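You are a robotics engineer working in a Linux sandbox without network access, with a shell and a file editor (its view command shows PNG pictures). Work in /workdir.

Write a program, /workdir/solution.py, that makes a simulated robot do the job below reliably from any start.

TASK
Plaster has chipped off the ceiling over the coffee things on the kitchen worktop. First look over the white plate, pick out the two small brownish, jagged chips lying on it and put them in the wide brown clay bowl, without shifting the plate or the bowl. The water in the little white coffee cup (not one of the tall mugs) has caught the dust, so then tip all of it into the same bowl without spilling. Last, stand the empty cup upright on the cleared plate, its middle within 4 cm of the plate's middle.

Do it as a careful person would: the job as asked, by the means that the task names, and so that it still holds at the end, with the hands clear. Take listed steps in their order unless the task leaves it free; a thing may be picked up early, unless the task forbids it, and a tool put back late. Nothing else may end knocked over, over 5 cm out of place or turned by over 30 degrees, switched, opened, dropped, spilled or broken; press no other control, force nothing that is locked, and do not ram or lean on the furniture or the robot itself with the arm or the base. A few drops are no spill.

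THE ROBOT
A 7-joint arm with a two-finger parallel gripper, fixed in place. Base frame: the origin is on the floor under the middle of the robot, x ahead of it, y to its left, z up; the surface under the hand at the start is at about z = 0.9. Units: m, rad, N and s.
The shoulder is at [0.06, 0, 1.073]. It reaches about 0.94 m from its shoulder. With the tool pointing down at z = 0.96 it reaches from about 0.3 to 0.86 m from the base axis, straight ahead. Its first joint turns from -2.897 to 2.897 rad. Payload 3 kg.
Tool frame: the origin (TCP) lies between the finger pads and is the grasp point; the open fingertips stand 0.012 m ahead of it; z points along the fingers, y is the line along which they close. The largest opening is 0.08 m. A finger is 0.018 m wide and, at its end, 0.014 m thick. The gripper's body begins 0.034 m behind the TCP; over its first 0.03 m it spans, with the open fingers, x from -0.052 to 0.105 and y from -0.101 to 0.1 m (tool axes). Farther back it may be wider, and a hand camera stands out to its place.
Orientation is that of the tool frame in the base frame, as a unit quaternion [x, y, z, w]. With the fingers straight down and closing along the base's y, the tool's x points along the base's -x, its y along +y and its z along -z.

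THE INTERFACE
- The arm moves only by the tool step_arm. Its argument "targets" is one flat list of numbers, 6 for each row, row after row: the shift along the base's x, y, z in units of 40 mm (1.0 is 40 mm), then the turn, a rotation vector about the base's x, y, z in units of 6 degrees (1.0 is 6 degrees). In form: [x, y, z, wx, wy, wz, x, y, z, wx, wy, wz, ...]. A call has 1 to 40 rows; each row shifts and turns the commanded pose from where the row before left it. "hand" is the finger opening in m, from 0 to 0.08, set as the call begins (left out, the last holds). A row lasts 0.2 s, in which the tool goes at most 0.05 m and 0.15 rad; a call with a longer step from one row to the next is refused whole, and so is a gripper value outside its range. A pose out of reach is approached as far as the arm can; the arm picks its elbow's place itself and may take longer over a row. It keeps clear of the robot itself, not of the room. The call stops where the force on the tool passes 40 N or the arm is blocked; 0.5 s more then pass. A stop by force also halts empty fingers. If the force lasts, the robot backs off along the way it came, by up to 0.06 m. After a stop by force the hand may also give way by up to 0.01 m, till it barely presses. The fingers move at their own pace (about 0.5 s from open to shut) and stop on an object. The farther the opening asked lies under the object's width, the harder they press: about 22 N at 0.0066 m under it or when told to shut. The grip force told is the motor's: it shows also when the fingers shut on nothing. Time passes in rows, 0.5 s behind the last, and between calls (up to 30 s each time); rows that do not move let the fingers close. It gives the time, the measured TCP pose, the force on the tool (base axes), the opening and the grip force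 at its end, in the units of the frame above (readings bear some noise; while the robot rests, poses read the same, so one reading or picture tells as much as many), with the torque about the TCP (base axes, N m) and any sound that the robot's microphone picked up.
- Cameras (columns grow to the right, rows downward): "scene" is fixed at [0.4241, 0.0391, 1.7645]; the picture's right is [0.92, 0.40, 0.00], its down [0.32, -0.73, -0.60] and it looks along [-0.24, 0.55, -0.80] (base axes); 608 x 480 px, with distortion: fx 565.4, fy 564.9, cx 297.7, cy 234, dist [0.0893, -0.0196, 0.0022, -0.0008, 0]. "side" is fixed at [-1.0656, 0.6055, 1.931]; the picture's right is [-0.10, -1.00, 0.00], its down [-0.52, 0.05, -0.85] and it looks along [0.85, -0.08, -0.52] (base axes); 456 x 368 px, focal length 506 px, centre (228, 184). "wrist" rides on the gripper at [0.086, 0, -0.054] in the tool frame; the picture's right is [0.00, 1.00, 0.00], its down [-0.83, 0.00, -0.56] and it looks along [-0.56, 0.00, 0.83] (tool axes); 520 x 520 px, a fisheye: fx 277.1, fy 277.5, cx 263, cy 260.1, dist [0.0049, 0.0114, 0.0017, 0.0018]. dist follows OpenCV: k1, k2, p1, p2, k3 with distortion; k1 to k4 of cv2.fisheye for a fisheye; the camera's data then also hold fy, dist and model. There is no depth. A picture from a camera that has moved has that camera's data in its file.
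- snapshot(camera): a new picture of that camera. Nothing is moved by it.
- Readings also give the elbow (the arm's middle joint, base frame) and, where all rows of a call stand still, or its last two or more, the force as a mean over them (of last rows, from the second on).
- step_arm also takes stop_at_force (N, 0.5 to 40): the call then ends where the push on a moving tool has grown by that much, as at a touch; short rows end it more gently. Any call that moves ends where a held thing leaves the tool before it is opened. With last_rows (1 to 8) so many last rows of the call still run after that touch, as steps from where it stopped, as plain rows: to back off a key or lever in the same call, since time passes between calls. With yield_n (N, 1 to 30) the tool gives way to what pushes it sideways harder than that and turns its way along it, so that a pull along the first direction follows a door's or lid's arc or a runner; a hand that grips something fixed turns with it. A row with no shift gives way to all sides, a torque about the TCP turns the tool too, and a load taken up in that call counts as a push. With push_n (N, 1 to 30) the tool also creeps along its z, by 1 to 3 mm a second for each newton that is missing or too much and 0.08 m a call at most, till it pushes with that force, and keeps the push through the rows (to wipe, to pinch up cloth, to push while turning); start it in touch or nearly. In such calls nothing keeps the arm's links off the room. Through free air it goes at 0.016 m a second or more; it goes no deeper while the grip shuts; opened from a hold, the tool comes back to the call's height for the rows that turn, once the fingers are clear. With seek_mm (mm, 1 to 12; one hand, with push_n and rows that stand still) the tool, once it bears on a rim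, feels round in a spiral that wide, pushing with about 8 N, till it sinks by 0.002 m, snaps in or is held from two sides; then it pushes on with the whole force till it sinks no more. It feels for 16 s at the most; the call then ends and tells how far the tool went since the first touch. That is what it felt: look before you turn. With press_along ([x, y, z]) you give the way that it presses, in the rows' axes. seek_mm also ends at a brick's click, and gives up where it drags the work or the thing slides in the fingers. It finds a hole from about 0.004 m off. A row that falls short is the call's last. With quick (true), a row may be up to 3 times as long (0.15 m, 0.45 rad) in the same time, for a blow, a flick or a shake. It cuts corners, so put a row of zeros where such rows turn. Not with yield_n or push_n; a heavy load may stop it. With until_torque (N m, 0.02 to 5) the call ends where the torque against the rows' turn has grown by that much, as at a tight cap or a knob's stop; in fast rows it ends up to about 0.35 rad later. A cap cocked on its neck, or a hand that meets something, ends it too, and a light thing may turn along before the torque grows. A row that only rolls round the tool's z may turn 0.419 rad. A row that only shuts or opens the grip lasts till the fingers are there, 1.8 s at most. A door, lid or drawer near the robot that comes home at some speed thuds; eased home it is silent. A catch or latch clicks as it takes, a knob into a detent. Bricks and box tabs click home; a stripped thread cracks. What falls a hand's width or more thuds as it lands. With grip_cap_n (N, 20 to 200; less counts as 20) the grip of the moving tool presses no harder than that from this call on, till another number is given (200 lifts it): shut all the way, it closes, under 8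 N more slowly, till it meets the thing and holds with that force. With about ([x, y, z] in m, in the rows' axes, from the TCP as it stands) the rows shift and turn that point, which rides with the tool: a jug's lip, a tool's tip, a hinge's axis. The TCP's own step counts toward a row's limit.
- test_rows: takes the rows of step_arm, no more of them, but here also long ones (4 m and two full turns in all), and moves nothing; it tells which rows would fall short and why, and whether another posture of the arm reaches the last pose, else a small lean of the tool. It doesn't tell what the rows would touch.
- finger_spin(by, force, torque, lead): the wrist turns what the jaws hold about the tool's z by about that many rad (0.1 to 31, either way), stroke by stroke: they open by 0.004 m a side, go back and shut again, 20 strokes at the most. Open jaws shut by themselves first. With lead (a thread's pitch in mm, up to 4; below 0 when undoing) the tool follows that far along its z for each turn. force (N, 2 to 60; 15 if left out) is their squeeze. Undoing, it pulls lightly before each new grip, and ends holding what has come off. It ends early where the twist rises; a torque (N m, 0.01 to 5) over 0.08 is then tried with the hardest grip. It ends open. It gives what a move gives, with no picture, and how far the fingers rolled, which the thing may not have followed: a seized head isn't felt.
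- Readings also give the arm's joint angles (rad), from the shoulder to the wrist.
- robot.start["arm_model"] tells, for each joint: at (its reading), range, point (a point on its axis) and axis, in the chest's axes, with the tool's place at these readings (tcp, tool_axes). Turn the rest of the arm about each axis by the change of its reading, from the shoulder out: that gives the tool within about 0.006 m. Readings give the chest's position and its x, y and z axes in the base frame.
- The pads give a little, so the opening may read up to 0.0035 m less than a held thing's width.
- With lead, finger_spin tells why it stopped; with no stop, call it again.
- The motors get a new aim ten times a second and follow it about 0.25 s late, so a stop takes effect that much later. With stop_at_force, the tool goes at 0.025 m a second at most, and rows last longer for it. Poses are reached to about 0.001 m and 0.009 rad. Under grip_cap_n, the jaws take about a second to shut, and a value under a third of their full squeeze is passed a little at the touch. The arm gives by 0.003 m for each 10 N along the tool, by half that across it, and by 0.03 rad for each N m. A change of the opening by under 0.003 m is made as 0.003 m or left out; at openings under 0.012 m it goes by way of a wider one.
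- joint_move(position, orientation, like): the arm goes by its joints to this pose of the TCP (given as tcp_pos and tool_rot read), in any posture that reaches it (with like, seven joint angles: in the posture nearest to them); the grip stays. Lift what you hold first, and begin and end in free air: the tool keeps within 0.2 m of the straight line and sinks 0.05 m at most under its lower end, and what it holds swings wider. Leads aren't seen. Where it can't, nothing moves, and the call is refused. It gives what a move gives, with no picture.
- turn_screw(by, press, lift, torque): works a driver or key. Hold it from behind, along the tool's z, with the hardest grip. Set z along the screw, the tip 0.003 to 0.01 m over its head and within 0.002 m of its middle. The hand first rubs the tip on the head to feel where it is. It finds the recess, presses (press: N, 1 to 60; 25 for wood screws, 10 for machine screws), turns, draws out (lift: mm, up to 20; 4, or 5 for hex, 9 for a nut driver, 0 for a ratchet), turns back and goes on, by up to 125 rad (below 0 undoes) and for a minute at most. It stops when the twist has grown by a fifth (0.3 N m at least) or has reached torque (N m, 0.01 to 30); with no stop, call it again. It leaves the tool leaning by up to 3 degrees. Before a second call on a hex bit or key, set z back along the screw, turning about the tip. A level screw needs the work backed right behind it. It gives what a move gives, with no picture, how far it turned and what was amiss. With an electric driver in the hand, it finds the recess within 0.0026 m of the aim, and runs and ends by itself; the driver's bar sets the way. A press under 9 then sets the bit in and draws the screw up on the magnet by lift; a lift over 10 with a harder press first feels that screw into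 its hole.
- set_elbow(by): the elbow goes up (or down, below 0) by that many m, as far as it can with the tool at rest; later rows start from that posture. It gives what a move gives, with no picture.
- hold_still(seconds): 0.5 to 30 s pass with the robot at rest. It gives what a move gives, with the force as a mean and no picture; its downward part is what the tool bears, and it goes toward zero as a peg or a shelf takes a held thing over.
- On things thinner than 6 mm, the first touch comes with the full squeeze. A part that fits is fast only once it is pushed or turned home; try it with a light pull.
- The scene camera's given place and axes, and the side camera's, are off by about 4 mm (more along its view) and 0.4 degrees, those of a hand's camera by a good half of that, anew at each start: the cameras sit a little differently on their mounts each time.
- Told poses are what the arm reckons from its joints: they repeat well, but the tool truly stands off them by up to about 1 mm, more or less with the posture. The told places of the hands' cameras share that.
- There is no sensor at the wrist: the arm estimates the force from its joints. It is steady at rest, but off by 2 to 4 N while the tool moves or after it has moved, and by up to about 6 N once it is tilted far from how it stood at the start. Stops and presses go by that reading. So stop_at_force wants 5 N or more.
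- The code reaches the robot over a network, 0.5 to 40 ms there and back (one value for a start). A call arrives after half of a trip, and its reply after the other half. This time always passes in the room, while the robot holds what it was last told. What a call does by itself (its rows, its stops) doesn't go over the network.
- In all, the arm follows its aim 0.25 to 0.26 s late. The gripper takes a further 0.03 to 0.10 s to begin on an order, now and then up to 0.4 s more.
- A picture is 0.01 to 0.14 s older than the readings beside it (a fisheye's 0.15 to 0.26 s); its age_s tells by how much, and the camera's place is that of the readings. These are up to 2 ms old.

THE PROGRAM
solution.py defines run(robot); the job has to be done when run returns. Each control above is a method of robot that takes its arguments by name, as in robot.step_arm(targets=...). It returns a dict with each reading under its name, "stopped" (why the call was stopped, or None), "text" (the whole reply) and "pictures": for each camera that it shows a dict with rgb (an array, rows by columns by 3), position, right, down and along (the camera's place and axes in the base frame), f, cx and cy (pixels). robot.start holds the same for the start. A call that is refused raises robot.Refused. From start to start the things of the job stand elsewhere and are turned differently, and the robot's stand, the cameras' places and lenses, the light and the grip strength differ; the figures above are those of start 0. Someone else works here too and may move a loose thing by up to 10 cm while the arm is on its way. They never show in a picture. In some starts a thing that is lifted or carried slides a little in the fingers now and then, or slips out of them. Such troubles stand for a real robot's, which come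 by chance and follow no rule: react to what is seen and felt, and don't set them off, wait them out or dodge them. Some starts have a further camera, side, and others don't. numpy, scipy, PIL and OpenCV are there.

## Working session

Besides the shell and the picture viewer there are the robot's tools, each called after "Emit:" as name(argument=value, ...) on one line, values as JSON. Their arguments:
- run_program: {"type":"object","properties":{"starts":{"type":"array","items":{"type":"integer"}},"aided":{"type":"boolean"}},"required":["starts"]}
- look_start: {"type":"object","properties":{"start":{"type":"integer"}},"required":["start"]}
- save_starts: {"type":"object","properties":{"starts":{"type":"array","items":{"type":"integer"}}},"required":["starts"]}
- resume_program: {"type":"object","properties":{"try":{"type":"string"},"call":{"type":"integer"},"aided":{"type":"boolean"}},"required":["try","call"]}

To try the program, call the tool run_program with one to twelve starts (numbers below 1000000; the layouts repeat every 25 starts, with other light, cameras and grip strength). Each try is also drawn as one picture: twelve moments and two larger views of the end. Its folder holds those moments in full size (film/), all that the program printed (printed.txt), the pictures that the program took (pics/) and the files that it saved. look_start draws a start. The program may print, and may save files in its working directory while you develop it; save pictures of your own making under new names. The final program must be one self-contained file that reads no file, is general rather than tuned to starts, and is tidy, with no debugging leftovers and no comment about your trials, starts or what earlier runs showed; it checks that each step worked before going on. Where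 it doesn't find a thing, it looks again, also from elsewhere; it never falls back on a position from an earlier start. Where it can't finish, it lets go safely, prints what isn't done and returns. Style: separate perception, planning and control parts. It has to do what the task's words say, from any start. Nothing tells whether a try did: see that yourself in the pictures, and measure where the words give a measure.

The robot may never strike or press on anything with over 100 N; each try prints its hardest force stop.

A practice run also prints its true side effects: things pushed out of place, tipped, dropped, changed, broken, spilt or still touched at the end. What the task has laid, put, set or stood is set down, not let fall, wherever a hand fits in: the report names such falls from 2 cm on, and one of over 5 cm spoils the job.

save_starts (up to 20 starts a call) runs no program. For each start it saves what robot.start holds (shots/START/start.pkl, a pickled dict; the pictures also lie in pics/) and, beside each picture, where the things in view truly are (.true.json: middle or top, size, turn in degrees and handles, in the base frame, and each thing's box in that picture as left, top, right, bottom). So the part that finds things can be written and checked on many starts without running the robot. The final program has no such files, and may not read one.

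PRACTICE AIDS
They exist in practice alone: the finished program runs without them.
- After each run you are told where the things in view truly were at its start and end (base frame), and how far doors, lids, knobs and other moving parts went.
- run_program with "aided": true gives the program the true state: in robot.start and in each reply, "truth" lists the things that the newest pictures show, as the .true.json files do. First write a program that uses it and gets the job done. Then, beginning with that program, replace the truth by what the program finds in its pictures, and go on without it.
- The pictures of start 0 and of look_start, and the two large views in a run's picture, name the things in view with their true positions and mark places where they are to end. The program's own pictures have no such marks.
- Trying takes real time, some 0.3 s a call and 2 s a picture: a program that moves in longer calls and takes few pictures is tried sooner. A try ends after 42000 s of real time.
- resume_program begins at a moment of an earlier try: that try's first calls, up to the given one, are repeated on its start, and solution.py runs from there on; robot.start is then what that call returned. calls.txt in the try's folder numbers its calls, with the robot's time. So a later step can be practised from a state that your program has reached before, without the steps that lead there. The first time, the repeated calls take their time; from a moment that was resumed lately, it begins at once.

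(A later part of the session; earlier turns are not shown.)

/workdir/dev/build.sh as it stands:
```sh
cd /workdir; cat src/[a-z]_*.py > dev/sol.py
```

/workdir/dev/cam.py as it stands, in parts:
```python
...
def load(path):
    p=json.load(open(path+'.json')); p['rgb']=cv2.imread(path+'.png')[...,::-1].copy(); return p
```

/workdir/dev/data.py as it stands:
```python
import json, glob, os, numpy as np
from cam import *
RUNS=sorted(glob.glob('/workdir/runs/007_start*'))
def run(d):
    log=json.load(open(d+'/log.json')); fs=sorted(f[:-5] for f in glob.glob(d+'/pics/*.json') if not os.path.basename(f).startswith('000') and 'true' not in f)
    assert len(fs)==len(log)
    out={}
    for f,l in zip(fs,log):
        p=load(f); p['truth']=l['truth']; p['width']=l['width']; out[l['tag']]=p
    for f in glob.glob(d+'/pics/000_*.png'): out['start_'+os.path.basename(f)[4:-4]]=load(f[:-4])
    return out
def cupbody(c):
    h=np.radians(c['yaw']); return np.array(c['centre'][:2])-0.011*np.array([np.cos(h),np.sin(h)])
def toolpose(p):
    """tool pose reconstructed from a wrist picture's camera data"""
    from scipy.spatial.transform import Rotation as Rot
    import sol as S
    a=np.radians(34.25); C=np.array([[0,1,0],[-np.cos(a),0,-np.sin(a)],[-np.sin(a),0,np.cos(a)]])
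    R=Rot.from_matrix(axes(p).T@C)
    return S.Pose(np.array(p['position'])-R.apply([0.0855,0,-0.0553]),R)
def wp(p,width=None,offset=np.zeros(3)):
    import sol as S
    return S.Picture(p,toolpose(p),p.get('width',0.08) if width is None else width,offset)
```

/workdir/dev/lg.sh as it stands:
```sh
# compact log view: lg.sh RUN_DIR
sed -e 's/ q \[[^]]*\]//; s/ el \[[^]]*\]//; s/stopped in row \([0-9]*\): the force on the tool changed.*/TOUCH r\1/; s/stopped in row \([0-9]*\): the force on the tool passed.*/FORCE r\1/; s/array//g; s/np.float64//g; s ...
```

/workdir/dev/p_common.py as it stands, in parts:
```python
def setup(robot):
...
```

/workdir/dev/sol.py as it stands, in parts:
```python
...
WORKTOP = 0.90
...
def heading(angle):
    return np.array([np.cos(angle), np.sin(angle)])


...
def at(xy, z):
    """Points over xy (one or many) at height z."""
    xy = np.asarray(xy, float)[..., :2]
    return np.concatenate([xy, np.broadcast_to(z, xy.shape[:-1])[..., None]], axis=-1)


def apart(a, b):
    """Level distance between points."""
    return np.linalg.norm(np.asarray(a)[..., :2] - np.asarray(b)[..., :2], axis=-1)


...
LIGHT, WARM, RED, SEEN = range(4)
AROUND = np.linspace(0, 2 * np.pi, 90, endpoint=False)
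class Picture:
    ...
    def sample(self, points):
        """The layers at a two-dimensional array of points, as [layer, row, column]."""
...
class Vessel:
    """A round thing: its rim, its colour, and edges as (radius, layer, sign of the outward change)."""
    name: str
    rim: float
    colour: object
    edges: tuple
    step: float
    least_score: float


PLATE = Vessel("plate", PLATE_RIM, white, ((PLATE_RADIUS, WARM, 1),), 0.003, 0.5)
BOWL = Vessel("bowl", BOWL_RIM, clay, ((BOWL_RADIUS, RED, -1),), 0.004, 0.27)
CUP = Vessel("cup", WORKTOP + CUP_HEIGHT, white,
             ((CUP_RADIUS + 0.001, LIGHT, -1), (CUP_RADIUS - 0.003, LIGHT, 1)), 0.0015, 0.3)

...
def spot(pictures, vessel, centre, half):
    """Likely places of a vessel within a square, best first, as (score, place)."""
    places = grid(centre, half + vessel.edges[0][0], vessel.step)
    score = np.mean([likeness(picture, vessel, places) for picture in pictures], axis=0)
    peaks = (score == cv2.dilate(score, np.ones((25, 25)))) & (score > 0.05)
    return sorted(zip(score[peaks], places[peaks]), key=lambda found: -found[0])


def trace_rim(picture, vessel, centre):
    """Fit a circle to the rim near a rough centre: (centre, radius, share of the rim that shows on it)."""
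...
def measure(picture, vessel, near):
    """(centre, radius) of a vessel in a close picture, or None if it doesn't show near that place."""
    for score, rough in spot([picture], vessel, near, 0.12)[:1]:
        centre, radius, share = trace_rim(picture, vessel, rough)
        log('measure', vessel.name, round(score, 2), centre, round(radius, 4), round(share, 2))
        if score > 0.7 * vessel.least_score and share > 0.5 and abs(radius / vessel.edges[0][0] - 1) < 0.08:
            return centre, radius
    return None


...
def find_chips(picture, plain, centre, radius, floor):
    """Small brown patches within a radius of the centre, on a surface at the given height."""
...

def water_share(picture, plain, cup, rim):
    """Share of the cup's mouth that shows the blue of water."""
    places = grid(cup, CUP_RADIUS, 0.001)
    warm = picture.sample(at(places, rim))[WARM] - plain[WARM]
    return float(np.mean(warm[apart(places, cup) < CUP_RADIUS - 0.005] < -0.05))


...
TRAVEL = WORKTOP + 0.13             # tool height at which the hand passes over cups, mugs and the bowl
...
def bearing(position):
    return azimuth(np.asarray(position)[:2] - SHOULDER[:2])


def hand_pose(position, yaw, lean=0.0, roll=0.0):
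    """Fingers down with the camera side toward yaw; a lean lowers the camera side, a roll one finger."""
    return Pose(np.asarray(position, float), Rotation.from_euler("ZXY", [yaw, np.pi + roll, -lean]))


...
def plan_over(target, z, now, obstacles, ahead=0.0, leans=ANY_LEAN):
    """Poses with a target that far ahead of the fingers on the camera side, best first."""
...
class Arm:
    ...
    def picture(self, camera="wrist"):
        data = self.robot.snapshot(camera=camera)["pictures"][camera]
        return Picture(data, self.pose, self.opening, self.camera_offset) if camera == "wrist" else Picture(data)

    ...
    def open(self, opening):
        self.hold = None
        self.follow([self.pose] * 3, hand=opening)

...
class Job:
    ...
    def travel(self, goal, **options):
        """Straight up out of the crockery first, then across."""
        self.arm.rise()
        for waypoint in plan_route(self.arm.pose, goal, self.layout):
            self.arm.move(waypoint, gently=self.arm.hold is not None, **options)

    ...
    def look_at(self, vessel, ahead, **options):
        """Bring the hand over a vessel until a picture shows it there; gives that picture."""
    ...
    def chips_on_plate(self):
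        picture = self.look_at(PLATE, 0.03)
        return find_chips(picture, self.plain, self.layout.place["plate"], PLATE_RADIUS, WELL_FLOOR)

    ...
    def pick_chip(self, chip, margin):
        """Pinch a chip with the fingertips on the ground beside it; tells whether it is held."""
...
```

Emit:
run_program(starts=[300,316,324])

```text
start 300: the program ran to its end; ended at 144 s after 77 calls; force stops 0; side effects: none; picture: runs/015_start300/film.png
truly, at the start (base frame, m): plaster flake middle [0.179, 0.511, 0.91], turned 0.0 degrees; clay bowl middle [0.481, 0.532, 0.931], turned 97.0 degrees; plaster flake middle [0.24, 0.55, 0.91], turned 1.0 degrees; coffee cup middle [0.254, 0.681, 0.926], turned 84.0 degrees; side plate middle [0.21, 0.53, 0.908], turned 0.0 degrees
truly, at the end (base frame, m): plaster flake middle [0.482, 0.526, 0.908], turned 127.0 degrees; clay bowl middle [0.481, 0.532, 0.931], turned 97.0 degrees; plaster flake middle [0.247, 0.551, 0.915], turned 31.0 degrees; coffee cup middle [0.254, 0.681, 0.926], turned 84.0 degrees; side plate middle [0.21, 0.53, 0.908], turned 0.0 degrees; crock lid middle [0.455, 0.83, 1.086], turned 0.0 degrees; storage crock middle [0.455, 0.83, 0.985], turned 0.0 degrees; mug middle [0.346, 0.808, 0.947], turned 10.0 degrees; oven timer dial middle [0.456, 0.28, 0.785], turned to -0.0 degrees (shut 0.0, open 270.0); jug lid middle [0.63, 0.86, 1.043], turned 0.0 degrees; patterned jug middle [0.615, 0.855, 0.962], turned -160.0 degrees; mug middle [0.275, 0.899, 0.947], turned -20.0 degrees
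truly, parts that move: oven timer dial turns from 0 (shut) to 270 (open) degrees: -0 at the start, -0 to -0 on the way, -0 at the end
Stopped: the hand doesn't get into the bowl. Not done: putting the chips in the bowl, emptying the cup and standing it on the plate.

start 316: the program ran to its end; ended at 90 s after 50 calls; force stops 0; side effects: none; picture: runs/015_start316/film.png
truly, at the start (base frame, m): plaster flake middle [0.179, 0.561, 0.91], turned 0.0 degrees; clay bowl middle [0.454, 0.657, 0.931], turned 167.0 degrees; plaster flake middle [0.24, 0.6, 0.91], turned 1.0 degrees; coffee cup middle [0.048, 0.573, 0.926], turned 17.0 degrees; side plate middle [0.21, 0.58, 0.908], turned 0.0 degrees
truly, at the end (base frame, m): plaster flake middle [0.181, 0.555, 0.913], turned 28.0 degrees; clay bowl middle [0.454, 0.657, 0.931], turned 167.0 degrees; plaster flake middle [0.24, 0.6, 0.91], turned 1.0 degrees; coffee cup middle [0.048, 0.573, 0.926], turned 17.0 degrees; side plate middle [0.21, 0.58, 0.908], turned 0.0 degrees; crock lid middle [0.455, 0.88, 1.086], turned 0.0 degrees; storage crock middle [0.455, 0.88, 0.985], turned 0.0 degrees; mug middle [0.346, 0.858, 0.947], turned 10.0 degrees; jug lid middle [0.63, 0.91, 1.043], turned 0.0 degrees; patterned jug middle [0.615, 0.905, 0.962], turned -160.0 degrees; mug middle [0.275, 0.949, 0.947], turned -20.0 degrees; mug middle [0.175, 0.931, 0.947], turned 80.0 degrees; oven timer dial middle [0.456, 0.33, 0.785], turned to -0.0 degrees (shut 0.0, open 270.0)
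truly, parts that move: oven timer dial turns from 0 (shut) to 270 (open) degrees: -0 at the start, -0 to -0 on the way, -0 at the end
Stopped: the hand doesn't get into the bowl. Not done: putting the chips in the bowl, emptying the cup and standing it on the plate.

start 324: the program ran to its end; ended at 193 s after 106 calls; force stops 0; side effects: none; picture: runs/015_start324/film.png
truly, at the start (base frame, m): plaster flake middle [0.559, 0.234, 0.91], turned -45.0 degrees; clay bowl middle [0.829, 0.078, 0.931], turned 107.0 degrees; plaster flake middle [0.629, 0.219, 0.91], turned -44.0 degrees; coffee cup middle [0.413, 0.263, 0.926], turned 151.0 degrees; side plate middle [0.594, 0.226, 0.908], turned -45.0 degrees
truly, at the end (base frame, m): plaster flake middle [0.812, 0.099, 0.908], turned -50.0 degrees; clay bowl middle [0.829, 0.078, 0.931], turned 107.0 degrees; plaster flake middle [0.812, 0.077, 0.909], turned -32.0 degrees; coffee cup middle [0.413, 0.263, 0.926], turned 151.0 degrees; side plate middle [0.594, 0.227, 0.908], turned -45.0 degrees; crock lid middle [0.979, 0.265, 1.086], turned -45.0 degrees; storage crock middle [0.979, 0.265, 0.985], turned -45.0 degrees; mug middle [0.887, 0.326, 0.947], turned -35.0 degrees; jug lid middle [1.124, 0.163, 1.043], turned -45.0 degrees; patterned jug middle [1.11, 0.169, 0.962], turned 155.0 degrees; mug middle [0.901, 0.441, 0.947], turned -65.0 degrees; oven timer dial middle [0.591, -0.124, 0.785], turned to -0.0 degrees (shut 0.0, open 270.0); mug middle [0.817, 0.499, 0.947], turned 35.0 degrees
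truly, parts that move: oven timer dial turns from 0 (shut) to 270 (open) degrees: -0 at the start, -0 to -0 on the way, -0 at the end
Stopped: the arm can't tip the cup over the bowl. Not done: emptying the cup and standing it on the plate.
```

```bash
cd /workdir; for r in runs/015_start300 runs/015_start324; do echo $r; sh dev/lg.sh $r | grep -v '^  rows' | tail -n 32; done
```

```text
runs/015_start300
offset [-0.0002 -0.0022  0.0024]
measure plate 0.81 [0.2118 0.5317] 0.0964 1.0
measure plate 0.85 [0.2107 0.5297] 0.095 1.0
on plate [([0.1823, 0.5082]), ([0.2444, 0.5487])]
chip [0.1823 0.5082] twist 120.0330 angles [196.4678  -0.0527   0.0318] open 0.0238 z 0.9200 gap 0.0339
touch 0.7
EVENT chip slipped
measure plate 0.87 [0.2106 0.5297] 0.095 1.0
on plate [([0.1902, 0.4859]), ([0.244 , 0.5486])]
chip [0.1902 0.4859] twist 170.1315 angles [245.0027  -1.2237   0.0585] open 0.0237 z 0.9206 gap 0.0334
touch -0.1
measure bowl 0.47 [0.4811 0.53  ] 0.0978 0.74
release [0.4811 0.53   0.931 ] [336.5365   0.      -0.    ]
measure bowl 0.23 [0.4826 0.5304] 0.0974 0.76
measure plate 0.86 [0.2106 0.5299] 0.095 1.0
on plate [([0.2454, 0.5487])]
chip [0.2454 0.5487] twist 329.8168 angles [401.3293   0.      -0.    ] open 0.0264 z 0.92 gap 0.0120
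touch 0.4
measure bowl 0.41 [0.4826 0.5316] 0.0979 0.82
release [0.5006 0.5496 0.931 ] [386.2811  -0.      -0.    ]
measure bowl 0.16 [0.4831 0.5318] 0.0977 0.7
EVENT release put off
measure bowl 0.43 [0.4826 0.5315] 0.0979 0.82
release [0.5006 0.5495 0.931 ] [386.2792  -0.      -0.    ]
measure bowl 0.17 [0.4829 0.5314] 0.098 0.71
EVENT release put off
measure bowl 0.42 [0.4826 0.5315] 0.0979 0.82
release [0.5006 0.5495 0.931 ] [386.2808  -0.      -0.    ]
measure bowl 0.17 [0.4833 0.5318] 0.0976 0.7
EVENT release put off
measure bowl 0.42 [0.4827 0.5317] 0.0979 0.82
bowl 
runs/015_start324
touch 0.2
measure bowl 0.44 [0.8297 0.0781] 0.0986 0.77
release [0.8117 0.0961 0.931 ] [337.2828  -0.      -0.    ]
measure bowl 0.28 [0.8297 0.078 ] 0.0981 0.64
measure plate 0.86 [0.5943 0.2274] 0.0949 1.0
on plate []
measure bowl 0.45 [0.8297 0.0782] 0.0985 0.78
in bowl 2 2
measure cup 0.7 [0.4208 0.2587] 0.031 0.98
water 0.3143 off plate 0.1763
handle 150.0 0.1884 grasp [155.645  12.     -0.   ] twist 119.9999 gap 0.0362
measure cup 0.69 [0.4195 0.2589] 0.0312 1.0
measure cup 0.49 [0.4189 0.2591] 0.0311 0.71
low check (([0.4189, 0.2591]), (0.0311)) [0.4208 0.2587 0.939 ]
measure bowl 0.19 [0.829  0.0774] 0.098 0.63
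pour twist 81.5911 0 [(0.988), (0.981), (0.975), (0.973), (0.98), (0.987), (0.997), (1.024), (1.073)] 0.0111
measure bowl 0.09 [0.8305 0.0797] 0.0966 0.42
EVENT pour put off
measure bowl 0.19 [0.8289 0.0774] 0.0978 0.63
pour twist 81.5875 0 [(0.988), (0.981), (0.975), (0.973), (0.98), (0.987), (0.997), (1.024), (1.073)] 0.0111
measure bowl 0.09 [0.83   0.0794] 0.0968 0.5
EVENT pour put off
measure bowl 0.2 [0.8288 0.0773] 0.0979 0.63
pour twist 81.5871 0 [(0.988), (0.981), (0.975), (0.973), (0.98), (0.987), (0.997), (1.024), (1.073)] 0.0111
measure bowl 0.09 [0.8296 0.0781] 0.0974 0.49
EVENT pour put off
measure bowl 0.2 [0.8289 0.0774] 0.0977 0.62
pour twist 81.5868 0 [(0.988), (0.981), (0.975), (0.973), (0.98), (0.987), (0.997), (1.024), (1.073)] 0.0111
measure bowl 0.09 [0.8298 0.079 ] 0.097 0.49
EVENT pour put off
measure bowl 0.57 [0.8289 0.078 ] 0.0987 0.83
bowl 
```

```bash
cd /workdir; sh dev/lg.sh runs/015_start300 | grep -B3 -A1 'slipped'; sh dev/lg.sh runs/015_start300 | grep -A4 'touch 0.4'; cd dev; cat > t7.py <<'E'
import sol as S, glob, sys
from cam import *
from data import wp
S.log=lambda *a:None
for d,b in (('015_start300',[0.4826,0.5315]),('015_start324',[0.829,0.078]),('015_start316',[0.454,0.657])):
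    seen=set()
    for f in sorted(glob.glob(f'../runs/{d}/pics/*wrist.json')):
        p=load(f[:-5]); P=wp(p,0.057 if 'pour' else 0.02); t=P.tool.position
        key=tuple(t.round(2))
        if S.apart(t,b)>0.07 or t[2]>1.035 or key in seen: continue
        seen.add(key); out=[]
        for r in (0,0.01,0.02,0.04,0.08):
            res=[S.trace_rim(P,S.BOWL,np.array(b)+r*S.heading(a)) for a in np.arange(0,6.2,0.785)]
            far=[x[2] for x in res if S.apart(x[0],b)>0.006]
            out.append('%d/%.2f'%(len(far),max(far+[0])))
        sc=S.spot([P],S.BOWL,np.array(b),0.12)
        print(d[-3:],f[-14:-11],t.round(3),'share %.2f'%S.trace_rim(P,S.BOWL,np.array(b))[2],out,[(round(float(s),2),round(float(S.apart(q,b)),3)) for s,q in sc[:2]])
E
python3 t7.py
```

```text
  rows 6 [0.1823, 0.5083, 0.9206] err [ 0.  -0.1 -0.1] F [0.0, 1.6, 1.1] w 0.015 16.2 
  rows 10 [0.1826, 0.5073, 1.0297] err [ 0.3 -1.  -0.3] F [1.0, 1.3, 0.3] w 0.015 16.1 
  rows 25 [0.2585, 0.5155, 1.0291] err [-247.9  -24.7   -0.9] F [0.3, 0.9, 0.5] w 0.0 21.4 stopped in row 8: the held thing left the tool; the commanded pose is now the measured one
EVENT chip slipped
  rows 3 [0.2402, 0.537, 1.0305] err [ 0.4 -0.   0.5] F [1.3, 0.8, 0.8] w 0.0 21.3 
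touch 0.4
  rows 6 [0.2428, 0.5471, 0.9208] err [ 0.2 -0.7  0.4] F [-0.3, 1.5, 0.5] w 0.0049 16.1 
  rows 10 [0.243, 0.5475, 1.0296] err [ 0.2  0.4 -0.4] F [-0.5, 1.8, 0.1] w 0.0049 16.2 
  rows 18 [0.4689, 0.5235, 1.0297] err [-0.2 -0.2 -0.3] F [-0.4, 0.8, -1.0] w 0.0049 16.2 
measure bowl 0.41 [0.4826 0.5316] 0.0979 0.82
300 045 [0.498 0.549 1.03 ] share 0.72 ['0/0.00', '0/0.00', '1/0.00', '8/0.21', '8/0.00'] [(0.48, 0.004)]
300 049 [0.481 0.529 0.991] share 0.66 ['0/0.00', '0/0.00', '4/0.63', '8/0.21', '8/0.00'] [(0.21, 0.004)]
300 069 [0.469 0.523 1.03 ] share 0.74 ['0/0.00', '0/0.00', '4/0.42', '8/0.30', '8/0.00'] [(0.37, 0.0)]
300 073 [0.502 0.55  0.992] share 0.61 ['0/0.00', '0/0.00', '7/0.54', '8/0.00', '8/0.00'] [(0.11, 0.004)]
324 046 [0.826 0.093 1.03 ] share 0.70 ['0/0.00', '0/0.00', '3/0.36', '8/0.28', '8/0.23'] [(0.4, 0.0), (0.07, 0.084)]
324 050 [0.812 0.073 0.991] share 0.66 ['0/0.00', '0/0.00', '3/0.31', '8/0.23', '8/0.00'] [(0.24, 0.0)]
324 067 [0.816 0.085 1.03 ] share 0.76 ['0/0.00', '0/0.00', '4/0.32', '8/0.23', '8/0.19'] [(0.42, 0.0)]
324 070 [0.812 0.097 0.991] share 0.56 ['0/0.00', '0/0.00', '6/0.37', '8/0.23', '8/0.00'] [(0.24, 0.006)]
324 079 [0.816 0.084 1.03 ] share 0.77 ['0/0.00', '0/0.00', '2/0.32', '8/0.26', '8/0.20'] [(0.48, 0.0)]
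324 094 [0.805 0.121 1.03 ] share 0.62 ['0/0.00', '0/0.00', '4/0.00', '8/0.00', '8/0.00'] [(0.19, 0.0), (0.08, 0.094)]
324 098 [0.804 0.121 0.988] share 0.49 ['0/0.00', '0/0.00', '7/0.00', '8/0.00', '8/0.00'] [(0.08, 0.009)]
316 034 [0.449 0.667 1.03 ] share 0.70 ['0/0.00', '4/0.60', '6/0.60', '8/0.20', '8/0.00'] [(0.3, 0.009)]
316 037 [0.451 0.646 0.991] share 0.44 ['8/0.44', '6/0.54', '7/0.50', '8/0.00', '8/0.00'] [(0.13, 0.011)]
```

```bash
cd /workdir; python3 - <<'E'
p='src/b_perception.py'; s=open(p).read()
s=s.replace('''    """A round thing: its rim, its colour, and edges as (radius, layer, sign of the outward change)."""''','''    """A round thing: its edges are (radius, layer, sign of the outward change), its scores the least that count."""''')
s=s.replace("    least_score: float\n","    far_score: float\n    close_score: float\n")
s=s.replace("0.003, 0.5)","0.003, 0.5, 0.25)").replace("0.004, 0.27)","0.004, 0.27, 0.05)").replace("0.0015, 0.3)","0.0015, 0.3, 0.2)")
s=s.replace("score > 0.7 * vessel.least_score and share > 0.5 and","score > vessel.close_score and share > 0.35 and")
open(p,'w').write(s)
p='src/e_job.py'; s=open(p).read()
s=s.replace("vessel.least_score","vessel.far_score"); open(p,'w').write(s)
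E
sh dev/build.sh; cat > dev/p6.py <<'E'

def run(robot):
    import json
    job, arm = setup(robot); L = job.layout; plate, bowl = L.place['plate'], L.place['bowl']
    job.look_at(BOWL, 0.015); bowl = L.place['bowl']
    u = (bowl - plate) / apart(bowl, plate); n = np.array([-u[1], u[0]])
    spots = [plate + u * (0.095 + 0.4 * (apart(bowl, plate) - 0.193)), plate + u * 0.1 + n * 0.09]
    for s in spots:
        for k in range(3):
            try:
                chips = job.chips_on_plate()
                if chips and job.pick_chip(chips[0], 0.012):
                    job.travel(plan_over(s, TRAVEL, arm.pose, L.others)[0]); arm.open(0.03); break
            except Slipped:
                pass
    out = []
    for target, tw in ((plate, 180), ((plate + bowl) / 2, 100), ((plate + bowl) / 2, 280), (bowl, 180)):
        job.travel(hand_pose(at(target - 0.03 * heading(bearing(target) + np.radians(tw)), TRAVEL), bearing(target) + np.radians(tw)), hand=0.08)
        r = robot.snapshot(camera='wrist')
        out.append([t for t in r['truth'] if 'flake' in t['name']] if isinstance(r['truth'], list) else r['truth'])
    json.dump(dict(truth=out, plate=list(plate), bowl=list(bowl), plain=[float(v) for v in job.plain], offset=list(arm.camera_offset)), open('out.json', 'w'))
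E
cat dev/sol.py dev/p_common.py dev/p6.py > solution.py
```

```text
(no output)
```

Emit:
run_program(starts=[0,5,13,23], aided=true)

```text
start 0: the program ran to its end; ended at 97 s after 52 calls; force stops 0; side effects: none; picture: runs/016_start0/film.png
truly, at the start (base frame, m): plaster flake middle [0.179, 0.511, 0.91], turned 0.0 degrees; clay bowl middle [0.481, 0.532, 0.931], turned 97.0 degrees; plaster flake middle [0.24, 0.55, 0.91], turned 1.0 degrees; coffee cup middle [0.254, 0.681, 0.926], turned 84.0 degrees; side plate middle [0.21, 0.53, 0.908], turned 0.0 degrees; cleaning cloth middle [-0.14, 0.579, 0.905], its own corners [[-0.184, 0.525, 0.903], [-0.179, 0.523, 0.905], [-0.177, 0.524, 0.906], [-0.182, 0.527, 0.909]], 27% lying open
truly, at the end (base frame, m): plaster flake middle [0.315, 0.538, 0.903], turned 24.0 degrees; clay bowl middle [0.481, 0.532, 0.931], turned 97.0 degrees; plaster flake middle [0.243, 0.635, 0.902], turned -42.0 degrees; coffee cup middle [0.254, 0.681, 0.926], turned 84.0 degrees; side plate middle [0.21, 0.53, 0.908], turned 0.0 degrees; crock lid middle [0.455, 0.83, 1.086], turned 0.0 degrees; storage crock middle [0.455, 0.83, 0.985], turned 0.0 degrees; mug middle [0.346, 0.808, 0.947], turned 10.0 degrees; jug lid middle [0.63, 0.86, 1.043], turned 0.0 degrees; patterned jug middle [0.615, 0.855, 0.962], turned -160.0 degrees; oven timer dial middle [0.456, 0.28, 0.785], turned to -0.0 degrees (shut 0.0, open 270.0); mug middle [0.275, 0.899, 0.947], turned -20.0 degrees
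truly, parts that move: programme dial turns from 0 (shut) to 300 (open) degrees: 0 at the start, 0 to 0 on the way, 0 at the end; spin speed dial turns from 0 (shut) to 120 (open) degrees: 60 at the start, 60 to 60 on the way, 60 at the end; oven timer dial turns from 0 (shut) to 270 (open) degrees: -0 at the start, -0 to -0 on the way, -0 at the end; half load button slides from 0 (shut) to 4 (open) mm: -0 at the start, -0 to -0 on the way, -0 at the end; washer start button slides from 0 (shut) to 4 (open) mm: -0 at the start, -0 to -0 on the way, -0 at the end

start 5: the program crashed; ended at 93 s after 42 calls; force stops 0; side effects: none; picture: runs/016_start5/film.png
truly, at the start (base frame, m): plaster flake middle [0.229, 0.511, 0.91], turned 0.0 degrees; clay bowl middle [0.554, 0.584, 0.931], turned -11.0 degrees; plaster flake middle [0.29, 0.55, 0.91], turned 1.0 degrees; coffee cup middle [0.181, 0.69, 0.926], turned 34.0 degrees; side plate middle [0.26, 0.53, 0.908], turned 0.0 degrees
truly, at the end (base frame, m): plaster flake middle [0.388, 0.575, 0.903], turned 49.0 degrees; clay bowl middle [0.554, 0.584, 0.931], turned -11.0 degrees; plaster flake middle [0.343, 0.723, 0.902], turned -47.0 degrees; coffee cup middle [0.181, 0.69, 0.926], turned 34.0 degrees; side plate middle [0.26, 0.532, 0.908], turned 0.0 degrees; crock lid middle [0.505, 0.83, 1.086], turned 0.0 degrees; storage crock middle [0.505, 0.83, 0.985], turned 0.0 degrees; jug lid middle [0.68, 0.86, 1.043], turned 0.0 degrees; patterned jug middle [0.665, 0.855, 0.962], turned -160.0 degrees; mug middle [0.396, 0.808, 0.947], turned 10.0 degrees; mug middle [0.325, 0.899, 0.947], turned -20.0 degrees; oven timer dial middle [0.506, 0.28, 0.785], turned to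 -0.0 degrees (shut 0.0, open 270.0); mug middle [0.225, 0.881, 0.947], turned 80.0 degrees
truly, parts that move: programme dial turns from 0 (shut) to 300 (open) degrees: 0 at the start, 0 to 0 on the way, 0 at the end; spin speed dial turns from 0 (shut) to 120 (open) degrees: 60 at the start, 60 to 60 on the way, 60 at the end; oven timer dial turns from 0 (shut) to 270 (open) degrees: -0 at the start, -0 to -0 on the way, -0 at the end; half load button slides from 0 (shut) to 4 (open) mm: -0 at the start, -0 to -0 on the way, -0 at the end; washer start button slides from 0 (shut) to 4 (open) mm: -0 at the start, -0 to -0 on the way, -0 at the end
Traceback (most recent call last):
  File "solution.py", line 1055, in run
    job.travel(hand_pose(at(target - 0.03 * heading(bearing(target) + np.radians(tw)), TRAVEL), bearing(target) + np.radians(tw)), hand=0.08)
    ~~~~~~~~~~^^^^^^^^^^^^^^^^^^^^^^^^^^^^^^^^^^^^^^^^^^^^^^^^^^^^^^^^^^^^^^^^^^^^^^^^^^^^^^^^^^^^^^^^^^^^^^^^^^^^^^^^^^^^^^^^^^^^^^^^^^^^^^^
  File "solution.py", line 722, in travel
    self.arm.move(waypoint, gently=self.arm.hold is not None, **options)
    ~~~~~~~~~~~~~^^^^^^^^^^^^^^^^^^^^^^^^^^^^^^^^^^^^^^^^^^^^^^^^^^^^^^^
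  File "solution.py", line 644, in move
    raise Trouble("the arm doesn't get where it has to go")
<run_path>.Trouble: the arm doesn't get where it has to go

start 13: the program ran to its end; ended at 79 s after 39 calls; force stops 0; side effects: none; picture: runs/016_start13/film.png
truly, at the start (base frame, m): plaster flake middle [0.179, 0.461, 0.91], turned 0.0 degrees; clay bowl middle [0.485, 0.503, 0.931], turned 161.0 degrees; plaster flake middle [0.24, 0.5, 0.91], turned 1.0 degrees; coffee cup middle [0.031, 0.585, 0.926], turned -155.0 degrees; side plate middle [0.21, 0.48, 0.908], turned 0.0 degrees
truly, at the end (base frame, m): plaster flake middle [0.378, 0.43, 0.902], turned 97.0 degrees; clay bowl middle [0.485, 0.503, 0.931], turned 161.0 degrees; plaster flake middle [0.385, 0.633, 0.903], turned 94.0 degrees; coffee cup middle [0.031, 0.585, 0.926], turned -155.0 degrees; side plate middle [0.21, 0.48, 0.908], turned 0.0 degrees; crock lid middle [0.455, 0.78, 1.086], turned 0.0 degrees; storage crock middle [0.455, 0.78, 0.985], turned 0.0 degrees; mug middle [0.346, 0.758, 0.947], turned 10.0 degrees; jug lid middle [0.63, 0.81, 1.043], turned 0.0 degrees; patterned jug middle [0.615, 0.805, 0.962], turned -160.0 degrees; oven timer dial middle [0.456, 0.23, 0.785], turned to -0.0 degrees (shut 0.0, open 270.0); mug middle [0.275, 0.849, 0.947], turned -20.0 degrees
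truly, parts that move: oven timer dial turns from 0 (shut) to 270 (open) degrees: -0 at the start, -0 to -0 on the way, -0 at the end

start 23: the program ran to its end; ended at 78 s after 39 calls; force stops 0; side effects: none; picture: runs/016_start23/film.png
truly, at the start (base frame, m): plaster flake middle [0.417, 0.234, 0.91], turned -45.0 degrees; clay bowl middle [0.657, 0.021, 0.931], turned -14.0 degrees; plaster flake middle [0.488, 0.219, 0.91], turned -44.0 degrees; coffee cup middle [0.362, 0.404, 0.926], turned 158.0 degrees; side plate middle [0.453, 0.226, 0.908], turned -45.0 degrees; crock lid middle [0.838, 0.265, 1.086], turned -45.0 degrees; mug middle [0.745, 0.326, 0.947], turned -35.0 degrees
truly, at the end (base frame, m): plaster flake middle [0.617, 0.252, 0.903], turned 170.0 degrees; clay bowl middle [0.657, 0.021, 0.931], turned -14.0 degrees; plaster flake middle [0.402, 0.086, 0.902], turned -70.0 degrees; coffee cup middle [0.362, 0.404, 0.926], turned 158.0 degrees; side plate middle [0.452, 0.226, 0.908], turned -45.0 degrees; crock lid middle [0.838, 0.265, 1.086], turned -45.0 degrees; storage crock middle [0.838, 0.265, 0.985], turned -45.0 degrees; jug lid middle [0.983, 0.163, 1.043], turned -45.0 degrees; mug middle [0.745, 0.326, 0.947], turned -35.0 degrees; patterned jug middle [0.968, 0.169, 0.962], turned 155.0 degrees; oven timer dial middle [0.449, -0.124, 0.785], turned to -0.0 degrees (shut 0.0, open 270.0); mug middle [0.76, 0.441, 0.947], turned -65.0 degrees
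truly, parts that move: programme dial turns from 0 (shut) to 300 (open) degrees: 0 at the start, 0 to 0 on the way, 0 at the end; spin speed dial turns from 0 (shut) to 120 (open) degrees: 60 at the start, 60 to 60 on the way, 60 at the end; oven timer dial turns from 0 (shut) to 270 (open) degrees: -0 at the start, -0 to -0 on the way, -0 at the end
```

```bash
cd /workdir; python3 - <<'E'
import glob,cv2,numpy as np
rows=[]
for s in (0,13,23):
    fs=sorted(glob.glob(f'runs/016_start{s}/pics/*wrist.png'))[-3:-1]
    rows.append(np.vstack([cv2.imread(f)[:430] for f in fs]))
cv2.imwrite('v/a.png',np.hstack(rows))
E
```

```text
(no output)
```

View /workdir/v/a.png

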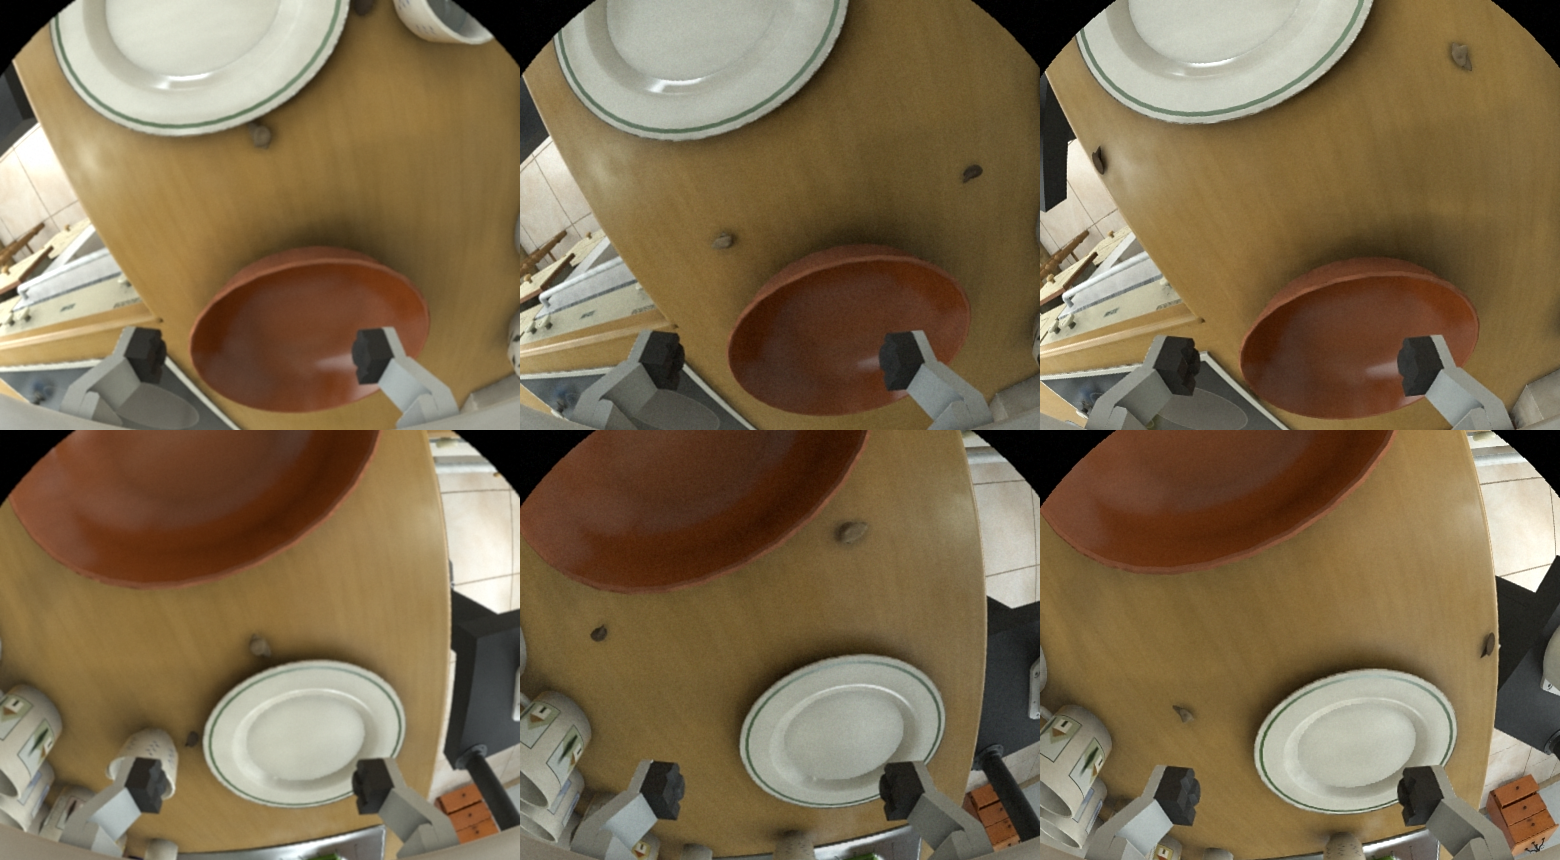

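```bash
cd /workdir; python3 - <<'E'
p='src/b_perception.py'; s=open(p).read()
s=s.replace('''def water_share(''','''def wood_around(picture, plain, place):
    """Share of the ground around a place that is bare wooden worktop."""
    layers = picture.sample(at(place + np.multiply.outer((0.017, 0.022), heading(AROUND).T), WORKTOP))
    warm, red = layers[WARM] - plain[WARM], layers[RED] - plain[RED]
    return float(np.mean((warm > 0.5) & (red < 0.45 * warm) & (layers[SEEN] > 0)))


def water_share(''')
open(p,'w').write(s)
E
sh dev/build.sh; cd dev; cat > t8.py <<'E'
import sol as S, glob, sys, time
from cam import *
from data import wp
S.log=lambda *a:None
TR={0:[[0.315,0.538],[0.243,0.635]],13:[[0.378,0.43],[0.385,0.633]],23:[[0.617,0.252],[0.402,0.086]]}
for s,tr in TR.items():
    o=json.load(open(f'../runs/016_start{s}/out.json')); plain=np.array(o['plain'])
    for f in sorted(glob.glob(f'../runs/016_start{s}/pics/*wrist.json'))[-4:]:
        P=wp(load(f[:-5]),0.08,np.array(o['offset'])); t0=time.time()
        cs=S.find_chips(P,plain,P.tool.position[:2],0.22,0.9)
        T=[];F=[]
        for c in cs:
            d=S.apart(np.array(tr),c.centre).min(); w=S.wood_around(P,plain,c.centre)
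            (T if d<0.012 else F).append((int(d*1000),round(w,2),int(cv2.contourArea(c.outline)*1e6)))
        print(s,f[-14:-11],'true',T,'false',len(F),[x for x in F if x[1]>0.25],'dist',S.apart(np.array(tr),P.position).round(2),'%.1f'%(time.time()-t0))
E
python3 t8.py
```

```text
0 057 true [(3, 0.56, 101), (0, 0.43, 52)] false 1 [(158, 0.49, 56)] dist [0.14 0.17] 0.1
0 060 true [(2, 0.69, 173), (8, 0.41, 102)] false 2 [(153, 0.47, 62)] dist [0.03 0.1 ] 0.1
0 063 true [(1, 0.93, 158), (5, 0.61, 270)] false 2 [(28, 0.5, 68)] dist [0.09 0.2 ] 0.1
0 066 true [(2, 1.0, 182)] false 1 [(70, 0.53, 69)] dist [0.14 0.25] 0.1
13 041 true [(1, 1.0, 150)] false 0 [] dist [0.19 0.28] 0.1
13 044 true [(1, 1.0, 136), (2, 1.0, 145)] false 1 [(87, 0.47, 132)] dist [0.12 0.15] 0.1
13 047 true [(0, 0.98, 223), (0, 1.0, 106)] false 2 [(91, 0.32, 95), (254, 0.43, 140)] dist [0.05 0.16] 0.1
13 050 true [(0, 0.77, 96)] false 1 [] dist [0.08 0.18] 0.1
23 041 true [(2, 0.67, 148), (7, 1.0, 175)] false 1 [(261, 0.48, 62)] dist [0.22 0.11] 0.1
23 044 true [(5, 1.0, 173)] false 2 [(259, 0.38, 55), (149, 0.46, 184)] dist [0.11 0.16] 0.1
23 047 true [(6, 1.0, 173)] false 0 [] dist [0.18 0.17] 0.1
23 050 true [] false 1 [] dist [0.23 0.21] 0.1
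```

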